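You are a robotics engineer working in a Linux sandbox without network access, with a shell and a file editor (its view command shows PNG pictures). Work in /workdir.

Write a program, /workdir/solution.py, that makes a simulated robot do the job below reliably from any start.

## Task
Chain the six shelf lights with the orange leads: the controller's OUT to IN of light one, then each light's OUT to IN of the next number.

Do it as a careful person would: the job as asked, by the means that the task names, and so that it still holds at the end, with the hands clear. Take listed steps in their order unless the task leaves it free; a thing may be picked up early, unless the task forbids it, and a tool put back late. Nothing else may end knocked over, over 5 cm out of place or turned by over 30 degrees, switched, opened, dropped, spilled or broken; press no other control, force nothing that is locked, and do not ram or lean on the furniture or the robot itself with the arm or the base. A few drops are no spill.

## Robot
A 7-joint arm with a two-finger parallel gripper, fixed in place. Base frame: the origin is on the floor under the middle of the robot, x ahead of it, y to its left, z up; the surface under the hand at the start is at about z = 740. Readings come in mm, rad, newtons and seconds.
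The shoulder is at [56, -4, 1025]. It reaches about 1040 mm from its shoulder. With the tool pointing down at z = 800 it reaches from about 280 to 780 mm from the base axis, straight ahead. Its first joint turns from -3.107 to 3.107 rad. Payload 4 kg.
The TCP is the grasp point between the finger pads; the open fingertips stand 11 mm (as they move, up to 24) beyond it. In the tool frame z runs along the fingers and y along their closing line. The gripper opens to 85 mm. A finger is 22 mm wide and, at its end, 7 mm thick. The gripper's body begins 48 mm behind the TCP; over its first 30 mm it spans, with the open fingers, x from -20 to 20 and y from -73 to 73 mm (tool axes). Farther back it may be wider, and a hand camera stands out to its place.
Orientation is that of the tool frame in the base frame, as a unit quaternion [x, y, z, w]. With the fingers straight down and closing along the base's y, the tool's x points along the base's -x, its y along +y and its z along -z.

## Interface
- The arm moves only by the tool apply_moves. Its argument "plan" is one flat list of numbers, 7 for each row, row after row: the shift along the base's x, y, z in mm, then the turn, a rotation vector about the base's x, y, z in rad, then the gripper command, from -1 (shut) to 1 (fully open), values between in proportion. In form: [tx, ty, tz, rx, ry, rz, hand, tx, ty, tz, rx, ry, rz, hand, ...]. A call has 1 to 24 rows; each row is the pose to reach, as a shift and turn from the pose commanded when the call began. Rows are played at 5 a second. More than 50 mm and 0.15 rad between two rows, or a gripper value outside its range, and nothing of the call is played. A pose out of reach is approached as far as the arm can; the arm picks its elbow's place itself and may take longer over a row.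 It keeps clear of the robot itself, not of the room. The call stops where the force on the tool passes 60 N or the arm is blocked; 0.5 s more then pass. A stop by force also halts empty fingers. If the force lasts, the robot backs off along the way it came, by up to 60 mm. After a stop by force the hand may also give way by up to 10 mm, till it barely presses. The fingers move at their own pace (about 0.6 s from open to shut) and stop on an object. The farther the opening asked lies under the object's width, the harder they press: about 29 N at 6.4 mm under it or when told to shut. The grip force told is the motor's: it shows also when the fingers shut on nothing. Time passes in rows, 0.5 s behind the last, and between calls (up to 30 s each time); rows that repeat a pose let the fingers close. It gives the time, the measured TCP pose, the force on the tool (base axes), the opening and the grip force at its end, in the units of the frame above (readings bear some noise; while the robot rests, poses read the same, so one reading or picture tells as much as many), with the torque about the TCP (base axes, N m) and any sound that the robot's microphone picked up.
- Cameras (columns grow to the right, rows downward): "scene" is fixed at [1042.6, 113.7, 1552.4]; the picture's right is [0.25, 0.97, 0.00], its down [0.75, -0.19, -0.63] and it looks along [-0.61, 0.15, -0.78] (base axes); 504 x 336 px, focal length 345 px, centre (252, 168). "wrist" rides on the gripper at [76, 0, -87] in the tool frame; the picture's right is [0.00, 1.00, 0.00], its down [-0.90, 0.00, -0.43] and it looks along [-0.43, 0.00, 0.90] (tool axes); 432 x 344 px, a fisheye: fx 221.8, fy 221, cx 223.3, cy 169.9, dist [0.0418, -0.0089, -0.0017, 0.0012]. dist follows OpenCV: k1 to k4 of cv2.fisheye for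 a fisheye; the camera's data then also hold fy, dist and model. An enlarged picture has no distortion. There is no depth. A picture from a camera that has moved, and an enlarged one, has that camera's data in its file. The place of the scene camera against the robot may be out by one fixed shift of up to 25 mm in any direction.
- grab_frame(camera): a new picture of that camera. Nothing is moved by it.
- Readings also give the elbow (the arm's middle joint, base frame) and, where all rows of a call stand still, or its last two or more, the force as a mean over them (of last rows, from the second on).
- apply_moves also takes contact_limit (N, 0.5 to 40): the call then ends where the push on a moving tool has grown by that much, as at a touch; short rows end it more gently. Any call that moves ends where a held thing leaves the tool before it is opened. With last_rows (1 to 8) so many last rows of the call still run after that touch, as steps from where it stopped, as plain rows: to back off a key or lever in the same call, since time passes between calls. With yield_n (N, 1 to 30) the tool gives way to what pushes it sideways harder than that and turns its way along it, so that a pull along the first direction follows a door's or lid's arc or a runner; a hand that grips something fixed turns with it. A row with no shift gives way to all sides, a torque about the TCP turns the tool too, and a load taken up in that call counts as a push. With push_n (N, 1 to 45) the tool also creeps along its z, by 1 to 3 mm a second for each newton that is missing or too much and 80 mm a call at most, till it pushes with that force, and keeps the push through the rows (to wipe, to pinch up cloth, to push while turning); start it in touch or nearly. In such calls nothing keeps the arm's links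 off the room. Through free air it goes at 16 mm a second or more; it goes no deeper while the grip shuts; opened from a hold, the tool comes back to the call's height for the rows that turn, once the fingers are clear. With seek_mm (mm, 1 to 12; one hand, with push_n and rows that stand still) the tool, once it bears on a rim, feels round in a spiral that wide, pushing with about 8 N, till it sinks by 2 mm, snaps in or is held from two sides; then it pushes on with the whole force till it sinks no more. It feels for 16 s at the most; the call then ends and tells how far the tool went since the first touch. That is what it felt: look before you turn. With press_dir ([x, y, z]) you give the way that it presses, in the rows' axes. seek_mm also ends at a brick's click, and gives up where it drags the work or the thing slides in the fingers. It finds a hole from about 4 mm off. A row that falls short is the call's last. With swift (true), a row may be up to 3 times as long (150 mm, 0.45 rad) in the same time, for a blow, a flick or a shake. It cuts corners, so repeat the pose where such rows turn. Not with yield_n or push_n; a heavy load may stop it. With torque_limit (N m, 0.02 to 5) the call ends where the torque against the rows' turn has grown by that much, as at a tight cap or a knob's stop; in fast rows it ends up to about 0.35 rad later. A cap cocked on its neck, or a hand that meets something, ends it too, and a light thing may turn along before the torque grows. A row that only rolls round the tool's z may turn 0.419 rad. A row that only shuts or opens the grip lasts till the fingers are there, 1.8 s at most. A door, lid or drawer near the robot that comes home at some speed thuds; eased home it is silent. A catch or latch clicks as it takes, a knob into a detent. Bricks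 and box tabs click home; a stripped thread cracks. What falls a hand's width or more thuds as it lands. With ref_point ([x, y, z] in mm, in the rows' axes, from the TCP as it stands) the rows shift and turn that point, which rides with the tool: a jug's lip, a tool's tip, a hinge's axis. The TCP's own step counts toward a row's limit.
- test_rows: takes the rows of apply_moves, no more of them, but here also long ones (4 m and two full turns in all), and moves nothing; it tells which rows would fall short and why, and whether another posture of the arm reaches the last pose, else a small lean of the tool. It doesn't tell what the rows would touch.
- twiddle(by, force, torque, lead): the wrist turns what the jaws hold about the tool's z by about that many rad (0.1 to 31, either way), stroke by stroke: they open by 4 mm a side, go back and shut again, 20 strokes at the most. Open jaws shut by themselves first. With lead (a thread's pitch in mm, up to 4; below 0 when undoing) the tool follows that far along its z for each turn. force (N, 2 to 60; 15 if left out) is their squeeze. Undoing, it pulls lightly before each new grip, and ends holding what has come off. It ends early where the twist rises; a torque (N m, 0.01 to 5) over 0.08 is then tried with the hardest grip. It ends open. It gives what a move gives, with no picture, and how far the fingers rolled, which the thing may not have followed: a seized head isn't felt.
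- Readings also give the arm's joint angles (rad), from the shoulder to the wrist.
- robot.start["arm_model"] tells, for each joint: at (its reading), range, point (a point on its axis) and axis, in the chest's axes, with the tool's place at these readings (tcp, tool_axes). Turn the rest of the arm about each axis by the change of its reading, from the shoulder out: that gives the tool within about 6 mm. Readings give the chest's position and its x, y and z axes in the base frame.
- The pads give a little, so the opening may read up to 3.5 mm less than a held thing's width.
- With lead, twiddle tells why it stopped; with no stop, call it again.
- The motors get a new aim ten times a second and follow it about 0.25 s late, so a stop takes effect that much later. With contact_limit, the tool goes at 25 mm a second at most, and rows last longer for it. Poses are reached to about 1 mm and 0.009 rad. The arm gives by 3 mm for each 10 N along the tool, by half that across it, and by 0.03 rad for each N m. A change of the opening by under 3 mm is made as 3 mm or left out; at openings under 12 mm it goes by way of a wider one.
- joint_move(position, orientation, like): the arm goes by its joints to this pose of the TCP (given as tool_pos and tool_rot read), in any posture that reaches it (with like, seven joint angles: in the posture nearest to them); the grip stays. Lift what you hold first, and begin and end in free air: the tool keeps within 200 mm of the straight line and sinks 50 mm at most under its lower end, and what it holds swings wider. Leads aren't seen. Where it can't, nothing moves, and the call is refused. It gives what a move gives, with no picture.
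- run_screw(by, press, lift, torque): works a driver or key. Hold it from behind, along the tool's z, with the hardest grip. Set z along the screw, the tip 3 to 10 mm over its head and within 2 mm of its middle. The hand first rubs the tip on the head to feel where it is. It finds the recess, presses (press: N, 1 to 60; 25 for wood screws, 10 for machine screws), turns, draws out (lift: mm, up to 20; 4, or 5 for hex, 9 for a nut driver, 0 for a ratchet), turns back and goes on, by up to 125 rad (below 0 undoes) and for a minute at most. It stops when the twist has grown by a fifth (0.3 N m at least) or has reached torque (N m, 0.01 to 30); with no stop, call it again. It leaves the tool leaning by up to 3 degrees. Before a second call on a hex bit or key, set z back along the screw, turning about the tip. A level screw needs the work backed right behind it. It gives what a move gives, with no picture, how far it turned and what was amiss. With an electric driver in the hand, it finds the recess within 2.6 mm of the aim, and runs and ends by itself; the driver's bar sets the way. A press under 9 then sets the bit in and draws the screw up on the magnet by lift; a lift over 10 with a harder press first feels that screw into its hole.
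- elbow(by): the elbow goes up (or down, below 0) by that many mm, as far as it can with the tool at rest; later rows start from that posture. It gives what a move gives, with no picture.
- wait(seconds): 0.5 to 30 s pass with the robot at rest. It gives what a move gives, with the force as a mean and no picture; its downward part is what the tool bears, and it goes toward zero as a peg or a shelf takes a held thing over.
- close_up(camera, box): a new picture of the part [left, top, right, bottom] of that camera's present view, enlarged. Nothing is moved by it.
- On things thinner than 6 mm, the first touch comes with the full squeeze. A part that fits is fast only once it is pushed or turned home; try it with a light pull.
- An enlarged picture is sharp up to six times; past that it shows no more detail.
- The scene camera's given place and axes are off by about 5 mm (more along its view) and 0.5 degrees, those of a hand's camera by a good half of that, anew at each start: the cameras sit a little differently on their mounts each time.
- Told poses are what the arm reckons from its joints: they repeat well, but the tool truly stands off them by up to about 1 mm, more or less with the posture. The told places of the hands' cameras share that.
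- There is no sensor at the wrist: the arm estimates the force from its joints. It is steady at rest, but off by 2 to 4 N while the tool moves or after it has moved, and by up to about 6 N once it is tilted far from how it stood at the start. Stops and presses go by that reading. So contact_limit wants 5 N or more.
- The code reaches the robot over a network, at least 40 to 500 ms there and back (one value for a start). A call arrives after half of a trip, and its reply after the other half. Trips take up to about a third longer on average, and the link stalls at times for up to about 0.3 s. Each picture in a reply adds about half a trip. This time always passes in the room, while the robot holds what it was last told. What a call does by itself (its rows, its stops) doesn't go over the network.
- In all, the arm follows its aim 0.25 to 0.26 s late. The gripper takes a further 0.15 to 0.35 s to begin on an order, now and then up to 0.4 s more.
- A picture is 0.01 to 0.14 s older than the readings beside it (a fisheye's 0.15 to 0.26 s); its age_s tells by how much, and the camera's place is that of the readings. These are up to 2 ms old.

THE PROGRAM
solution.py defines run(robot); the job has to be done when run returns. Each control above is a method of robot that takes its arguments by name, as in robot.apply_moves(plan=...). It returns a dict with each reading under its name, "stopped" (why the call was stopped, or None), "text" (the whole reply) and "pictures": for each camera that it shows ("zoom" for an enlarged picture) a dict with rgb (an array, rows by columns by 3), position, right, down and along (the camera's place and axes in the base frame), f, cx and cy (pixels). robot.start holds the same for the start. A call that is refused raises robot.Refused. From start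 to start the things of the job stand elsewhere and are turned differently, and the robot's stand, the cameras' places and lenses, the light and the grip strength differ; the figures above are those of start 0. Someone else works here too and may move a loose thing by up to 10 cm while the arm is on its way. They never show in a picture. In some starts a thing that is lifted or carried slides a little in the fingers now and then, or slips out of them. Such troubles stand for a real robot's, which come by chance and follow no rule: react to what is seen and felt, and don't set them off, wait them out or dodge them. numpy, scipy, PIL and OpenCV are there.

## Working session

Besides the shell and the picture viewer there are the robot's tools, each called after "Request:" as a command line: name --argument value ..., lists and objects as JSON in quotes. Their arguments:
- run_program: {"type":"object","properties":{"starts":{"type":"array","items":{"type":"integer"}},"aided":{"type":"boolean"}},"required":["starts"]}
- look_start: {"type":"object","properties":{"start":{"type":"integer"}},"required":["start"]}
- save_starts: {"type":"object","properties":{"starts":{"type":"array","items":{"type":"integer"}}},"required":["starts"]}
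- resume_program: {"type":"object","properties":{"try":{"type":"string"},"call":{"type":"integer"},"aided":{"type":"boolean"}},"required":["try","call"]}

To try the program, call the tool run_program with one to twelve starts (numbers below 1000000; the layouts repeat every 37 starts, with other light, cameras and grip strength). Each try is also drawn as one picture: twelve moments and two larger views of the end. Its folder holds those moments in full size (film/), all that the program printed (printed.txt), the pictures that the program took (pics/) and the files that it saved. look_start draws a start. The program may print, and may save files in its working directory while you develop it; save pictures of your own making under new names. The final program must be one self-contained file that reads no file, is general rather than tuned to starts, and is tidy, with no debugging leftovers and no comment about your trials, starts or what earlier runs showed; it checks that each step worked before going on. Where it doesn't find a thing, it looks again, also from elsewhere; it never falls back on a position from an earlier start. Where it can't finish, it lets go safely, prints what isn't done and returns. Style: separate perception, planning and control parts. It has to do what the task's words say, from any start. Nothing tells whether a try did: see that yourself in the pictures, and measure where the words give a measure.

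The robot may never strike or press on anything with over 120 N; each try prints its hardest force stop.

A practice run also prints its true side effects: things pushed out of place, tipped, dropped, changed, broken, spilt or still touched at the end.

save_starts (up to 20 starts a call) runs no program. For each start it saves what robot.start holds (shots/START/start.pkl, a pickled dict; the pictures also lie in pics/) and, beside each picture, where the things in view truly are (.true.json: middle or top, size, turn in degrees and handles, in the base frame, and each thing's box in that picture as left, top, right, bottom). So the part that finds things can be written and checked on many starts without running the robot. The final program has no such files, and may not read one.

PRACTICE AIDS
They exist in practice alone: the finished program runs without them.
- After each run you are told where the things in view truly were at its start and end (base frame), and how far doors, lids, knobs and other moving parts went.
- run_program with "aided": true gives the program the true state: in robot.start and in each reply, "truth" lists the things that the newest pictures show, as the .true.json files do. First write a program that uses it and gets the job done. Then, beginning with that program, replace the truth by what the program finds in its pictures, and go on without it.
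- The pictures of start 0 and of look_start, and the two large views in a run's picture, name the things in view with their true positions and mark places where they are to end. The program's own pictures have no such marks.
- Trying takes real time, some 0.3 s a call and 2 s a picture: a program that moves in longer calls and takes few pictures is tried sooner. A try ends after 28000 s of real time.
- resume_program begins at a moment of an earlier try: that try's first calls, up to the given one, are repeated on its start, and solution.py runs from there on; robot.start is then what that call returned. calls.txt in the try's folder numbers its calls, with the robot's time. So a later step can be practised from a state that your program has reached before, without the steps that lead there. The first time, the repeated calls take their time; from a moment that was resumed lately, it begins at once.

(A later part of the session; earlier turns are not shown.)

View /workdir/v/w0.png

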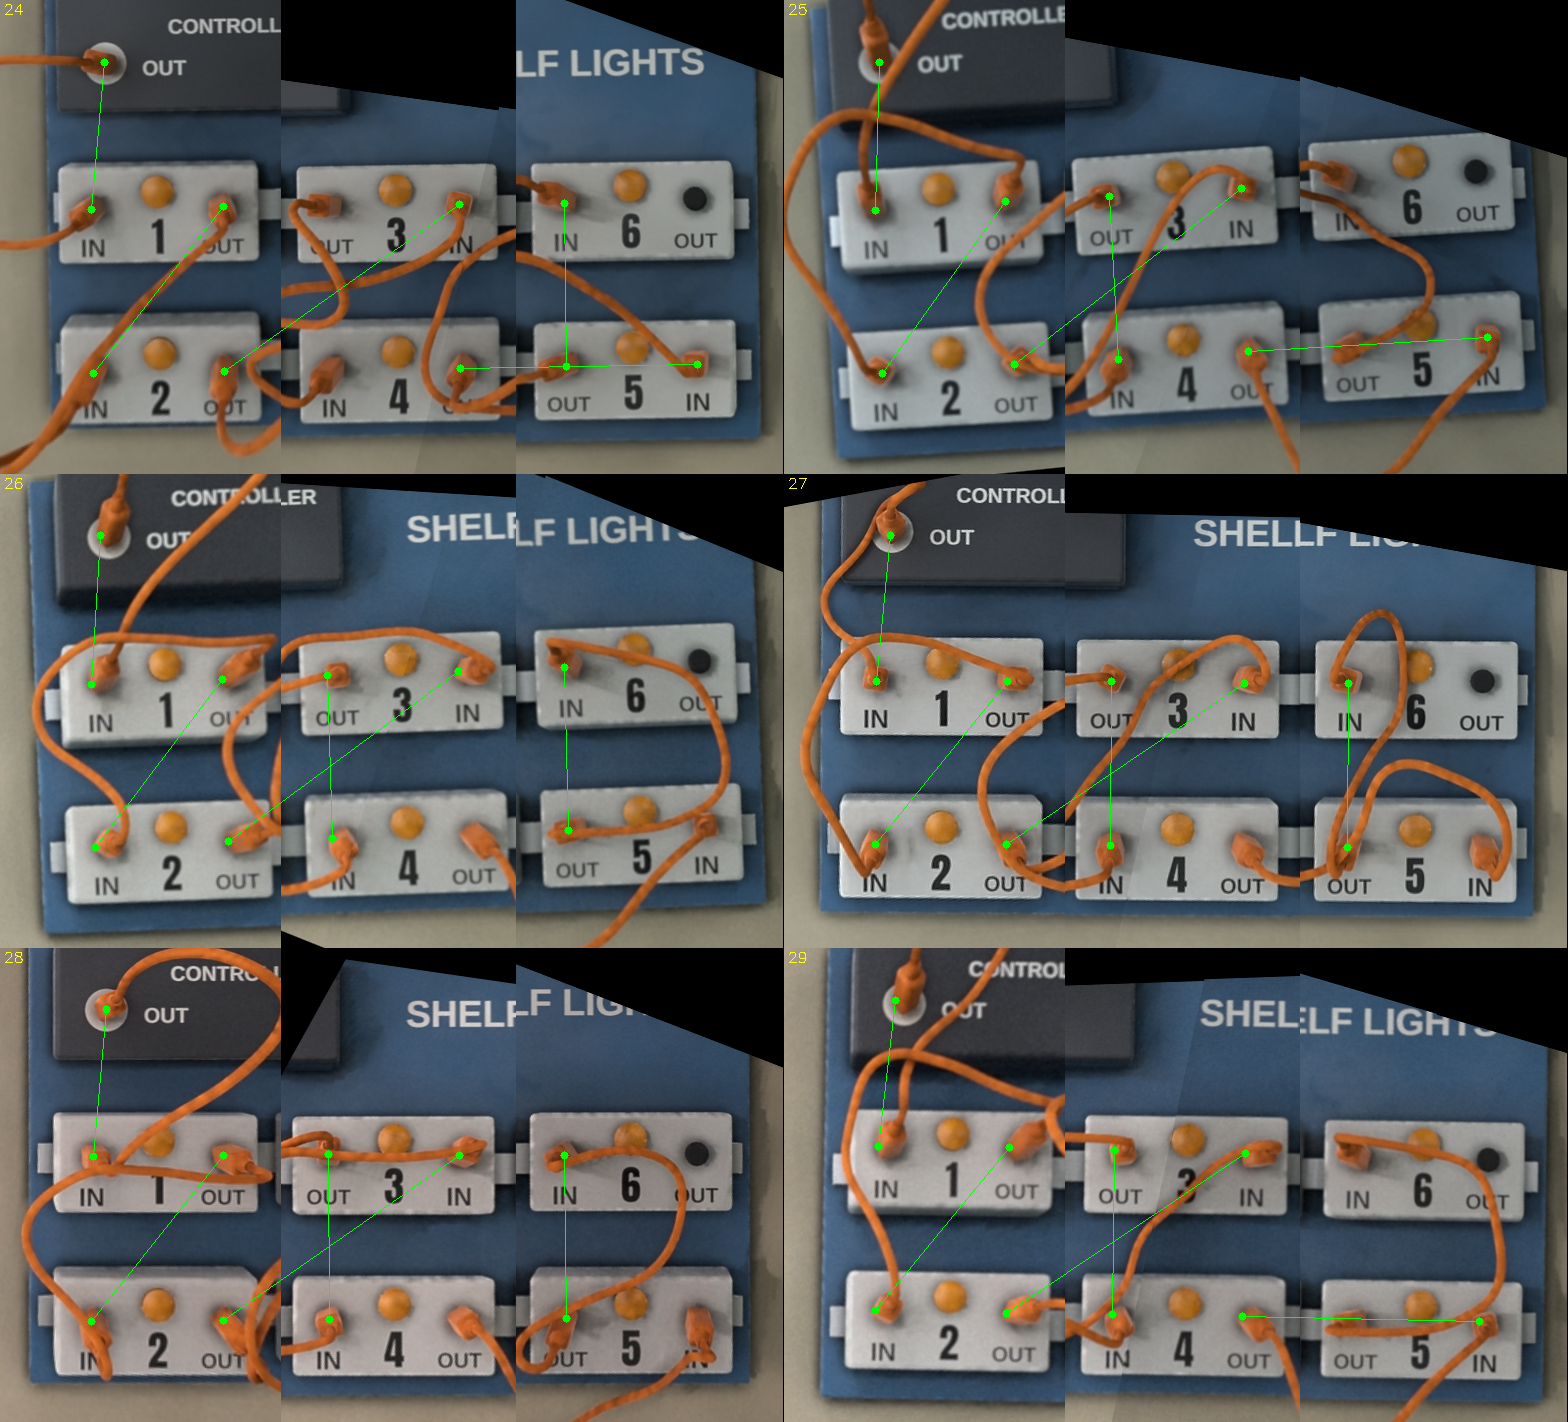

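View /workdir/v/w1.png

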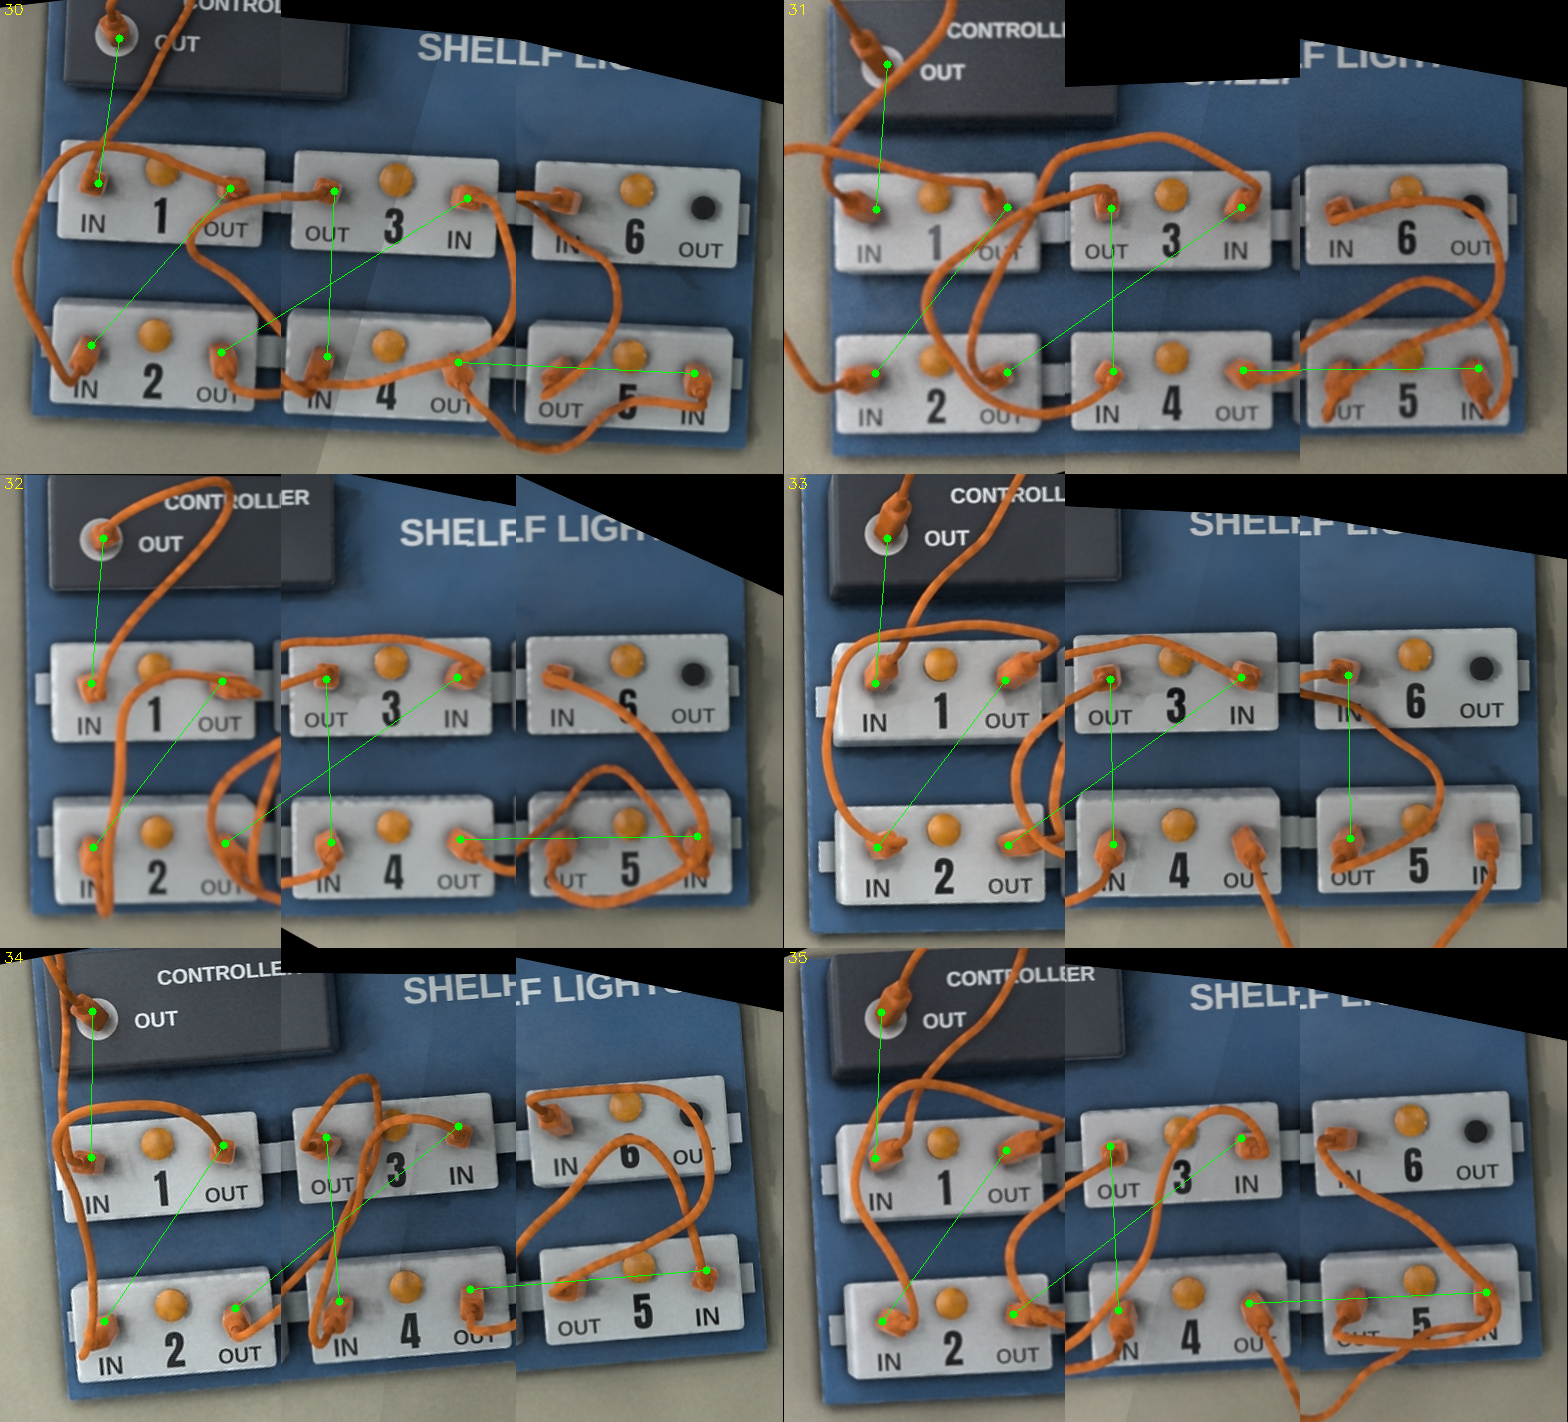

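```bash
cd /workdir && cmp solution.py bak/final036.py && echo identical && wc solution.py && grep -nE "open\(|imwrite|pickle|np\.load|np\.save|truth" solution.py | head
```

```text
identical
  2306  13719 118190 solution.py
```

Request:
run_program --starts '[36]'

```text
start 36: the program ran to its end; ended at 1088 s after 585 calls; force stops 0; side effects: none; picture: runs/037_start36/film.png
truly, at the start (base frame, mm): orange lead middle [312.0, 566.0, 744.0]; orange plug middle [206.0, 468.0, 746.0], turned -47.0 degrees; orange plug middle [419.0, 664.0, 746.0], turned -47.0 degrees; orange lead middle [352.0, 276.0, 744.0]; orange plug middle [456.0, 175.0, 746.0], turned 46.0 degrees; orange plug middle [248.0, 377.0, 746.0], turned 46.0 degrees; orange lead middle [411.0, 282.0, 744.0]; orange plug middle [516.0, 182.0, 746.0], turned 46.0 degrees; orange plug middle [306.0, 382.0, 746.0], turned 46.0 degrees; orange lead middle [435.0, 314.0, 744.0]; orange plug middle [540.0, 215.0, 746.0], turned 47.0 degrees; orange plug middle [329.0, 414.0, 746.0], turned 47.0 degrees; orange lead middle [744.0, 237.0, 744.0]; orange plug middle [610.0, 182.0, 746.0], turned -68.0 degrees; orange plug middle [877.0, 292.0, 746.0], turned -68.0 degrees; orange lead middle [693.0, 154.0, 744.0]
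truly, at the end (base frame, mm): orange lead middle [490.0, 597.0, 824.0]; orange plug middle [426.0, 572.0, 789.0], turned 45.0 degrees; orange plug middle [488.0, 624.0, 788.0], turned -5.0 degrees; orange lead middle [454.0, 469.0, 821.0]; orange plug middle [517.0, 480.0, 788.0], turned 52.0 degrees; orange plug middle [453.0, 417.0, 788.0], turned -105.0 degrees; orange lead middle [496.0, 452.0, 810.0]; orange plug middle [567.0, 429.0, 788.0], turned 36.0 degrees; orange plug middle [412.0, 458.0, 788.0], turned 26.0 degrees; orange lead middle [417.0, 552.0, 830.0]; orange plug middle [361.0, 509.0, 788.0], turned -75.0 degrees; orange plug middle [476.0, 521.0, 788.0], turned -139.0 degrees; orange lead middle [579.0, 333.0, 816.0]; orange plug middle [504.0, 366.0, 788.0], turned -99.0 degrees; orange plug middle [596.0, 274.0, 788.0], turned 82.0 degrees; orange lead middle [596.0, 325.0, 831.0]
```

View /workdir/runs/037_start36/film.png

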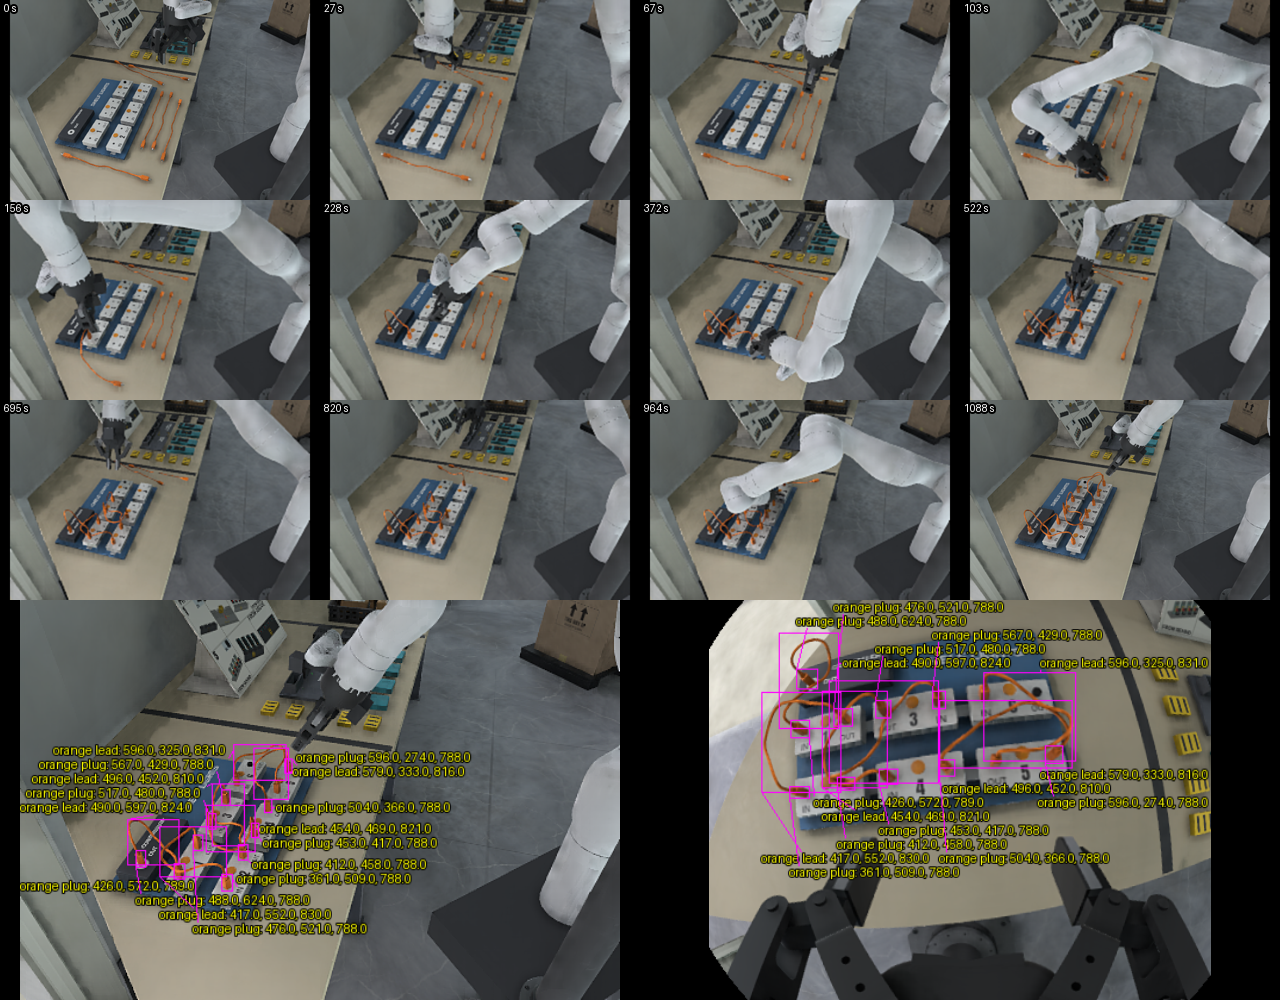

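```bash
cd /workdir && cat runs/037_start36/printed.txt; ls runs/037_start36 runs/037_start36/film; ls runs/037_start36/pics | tail -12; ls dev; ls -lt v | head
```

```text
runs/037_start36:
calls.txt
film
film.png
pics
printed.txt
solution.py

runs/037_start36/film:
00_0s.png
01_27s.png
02_67s.png
03_103s.png
04_156s.png
05_228s.png
06_372s.png
07_522s.png
08_695s.png
09_820s.png
10_964s.png
11_1088s.png
631_zoom.json
631_zoom.png
632_zoom.json
632_zoom.png
635_zoom.json
635_zoom.png
636_zoom.json
636_zoom.png
639_zoom.json
639_zoom.png
640_zoom.json
640_zoom.png
build.sh
e1.py
e2.py
e3.py
e4.py
e5.py
e6.py
e7.py
ed.py
hooks.py
lg.sh
lib0.py
mkresume.py
mont.py
sh.py
sol.py
t1.py
t10.py
t11.py
t12.py
t13.py
t14.py
t15.py
t16.py
t17.py
t18.py
t19.py
t2.py
t20.py
t21.py
t22.py
t23.py
t23b.py
t24.py
t25.py
t26.py
t27.py
t28.py
t29.py
t3.py
t30.py
t31.py
t32.py
t33.py
t34.py
t35.py
t36.py
t37.py
t38.py
t39.py
t4.py
t40.py
t41.py
t42.py
t43.py
t44.py
t45.py
t5.py
t50.py
t51.py
t52.py
t53.py
t54.py
t6.py
t7.py
t8.py
t9.py
util.py
x1.py
x_drop.py
x_exp.py
x_pinch.py
x_pinch1.py
x_probe.py
x_resume.py
total 8244
-rw-r--r-- 1 agent agent 2904531 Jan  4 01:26 w1.png
-rw-r--r-- 1 agent agent 2819311 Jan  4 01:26 w0.png
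-rw-r--r-- 1 agent agent 1628012 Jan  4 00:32 m.png
-rw-r--r-- 1 agent agent  498876 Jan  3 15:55 b.png
-rw-r--r-- 1 agent agent  560871 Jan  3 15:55 a.png
-rw-r--r-- 1 agent agent   15328 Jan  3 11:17 held.npy
-rw-r--r-- 1 agent agent     361 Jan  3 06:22 b11.pkl
```

```bash
cd /workdir && ls runs/037_start36/pics | grep png | head -30; cat runs/037_start36/pics/640_zoom.json; python3 - <<'E'
import glob,json,cv2,numpy as np
fs=sorted(glob.glob('runs/037_start36/pics/*_zoom.png'))
pairs=[((426,572),(488,624)),((517,480),(453,417)),((567,429),(412,458)),((361,509),(476,521)),((504,366),(596,274))]
sel=fs[:12]+fs[-4:]
ims=[]
for f in sel:
    im=cv2.imread(f); im=cv2.resize(im,(480,380)); cv2.putText(im,f.split('/')[-1],(4,16),0,.5,(0,255,255),1); ims.append(im)
cv2.imwrite('v/s36.png',np.vstack([np.hstack(ims[i:i+4]) for i in range(0,16,4)]))
E
```

```text
000_scene.png
000_wrist.png
001_wrist.png
002_scene.png
003_scene.png
004_zoom.png
010_zoom.png
011_zoom.png
014_zoom.png
015_zoom.png
019_zoom.png
020_zoom.png
023_zoom.png
024_zoom.png
028_zoom.png
029_zoom.png
033_zoom.png
034_zoom.png
037_zoom.png
038_zoom.png
049_zoom.png
050_zoom.png
051_zoom.png
052_zoom.png
053_zoom.png
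056_zoom.png
060_zoom.png
064_zoom.png
068_zoom.png
069_zoom.png
{"position": [469.4, 304.1, 1083.1], "right": [0.6067, -0.7947, -0.019], "down": [-0.792, -0.6023, -0.0995], "along": [0.0676, 0.0754, -0.9948], "f": 506.6, "cx": 36.2, "cy": 371.5, "age_s": 0.2}
```

View /workdir/v/s36.png

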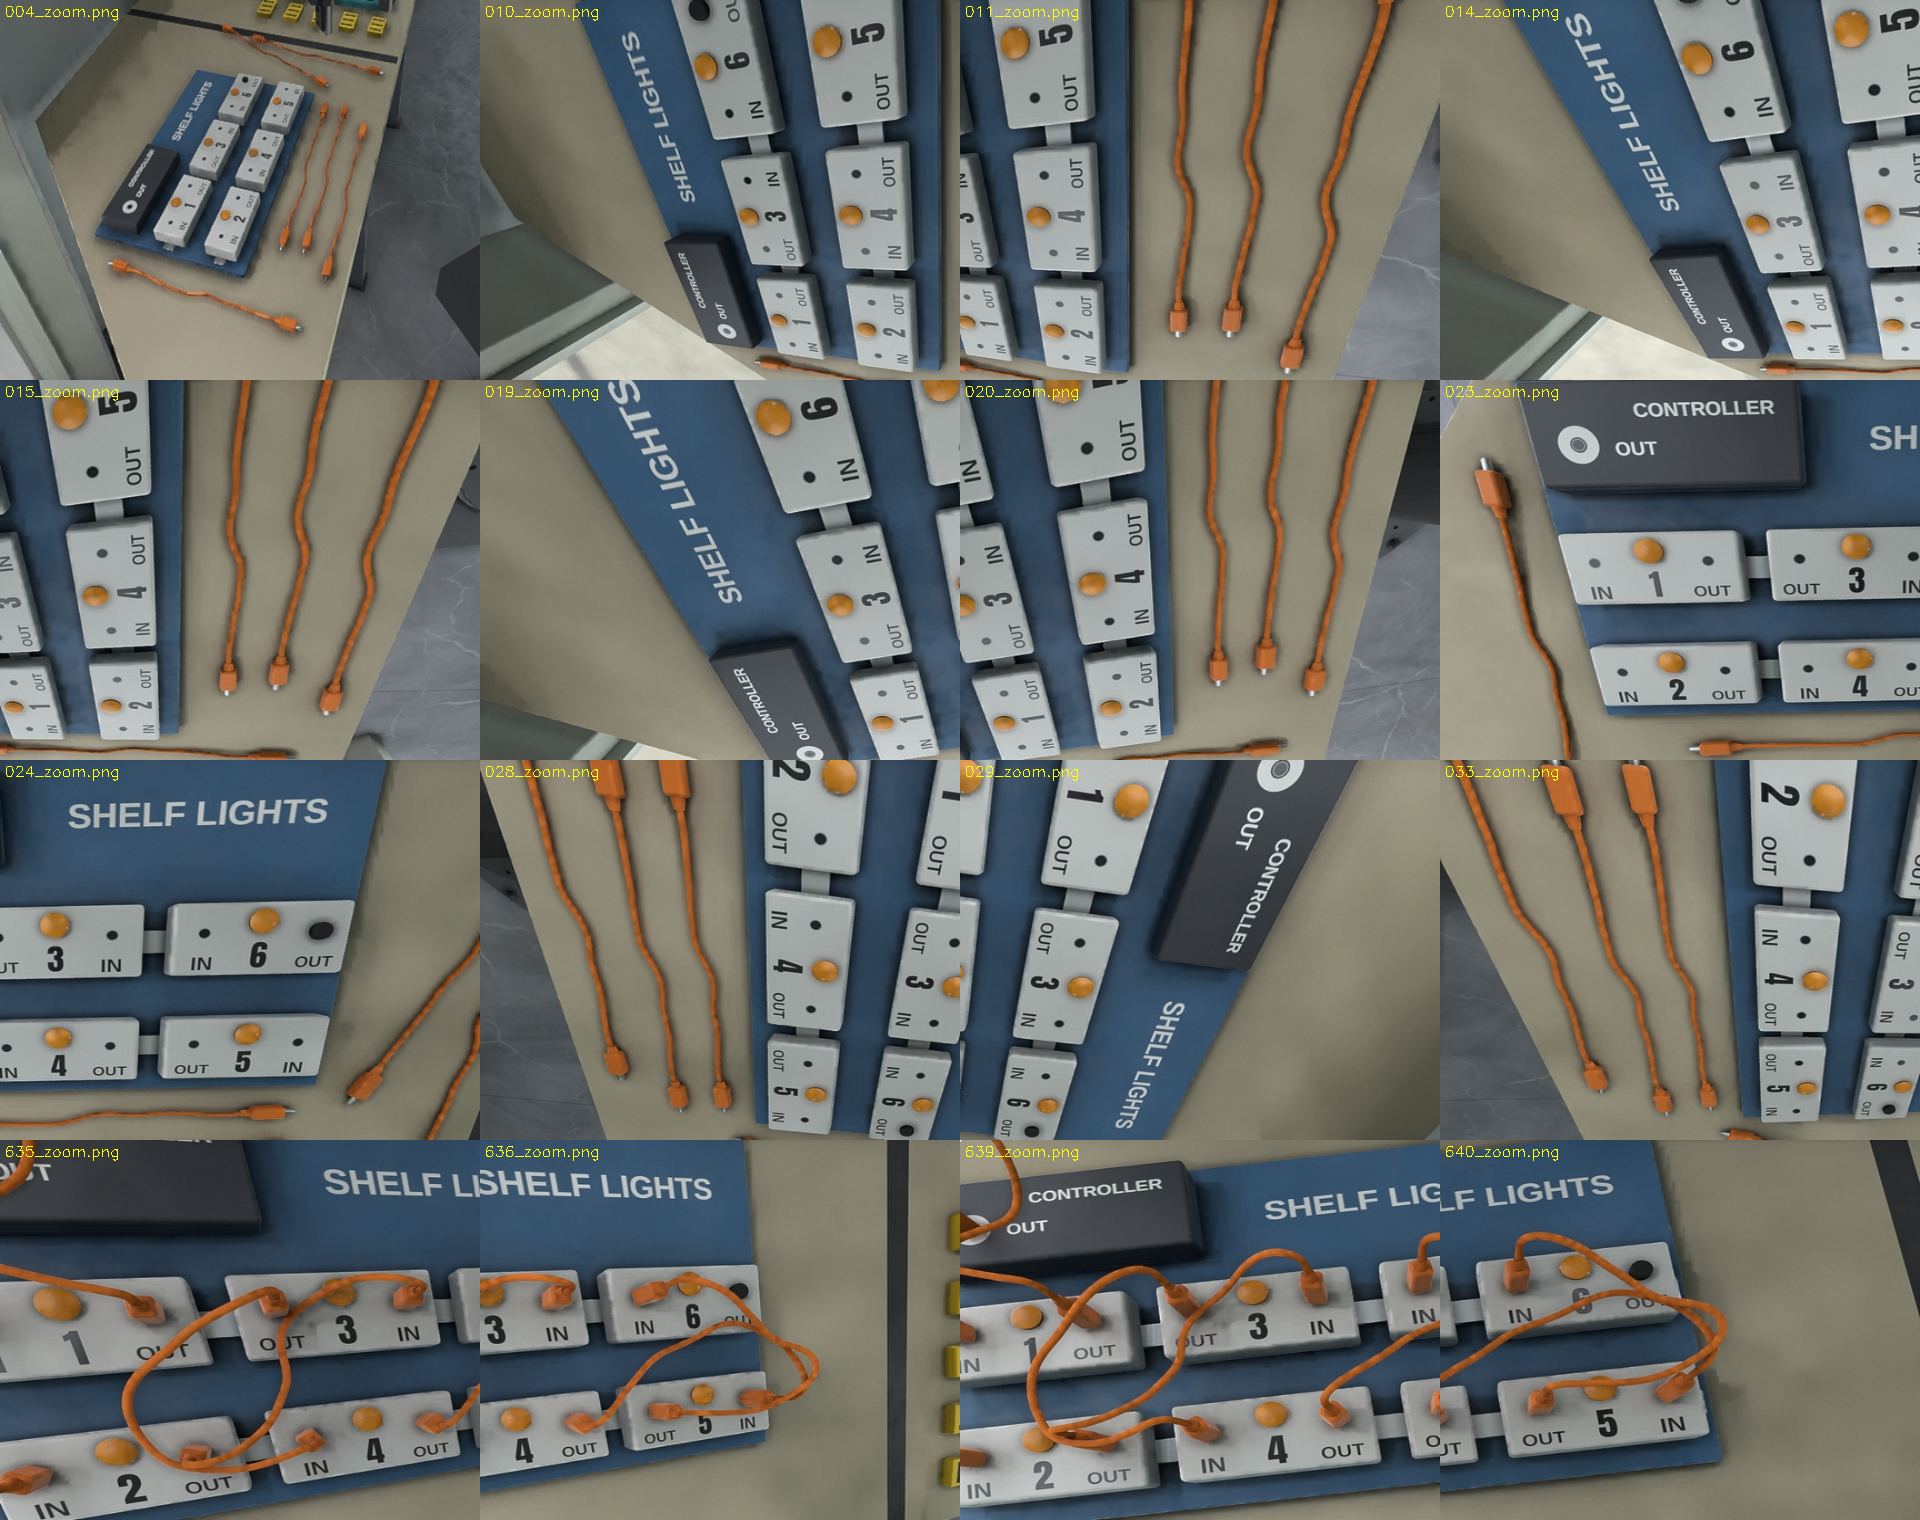

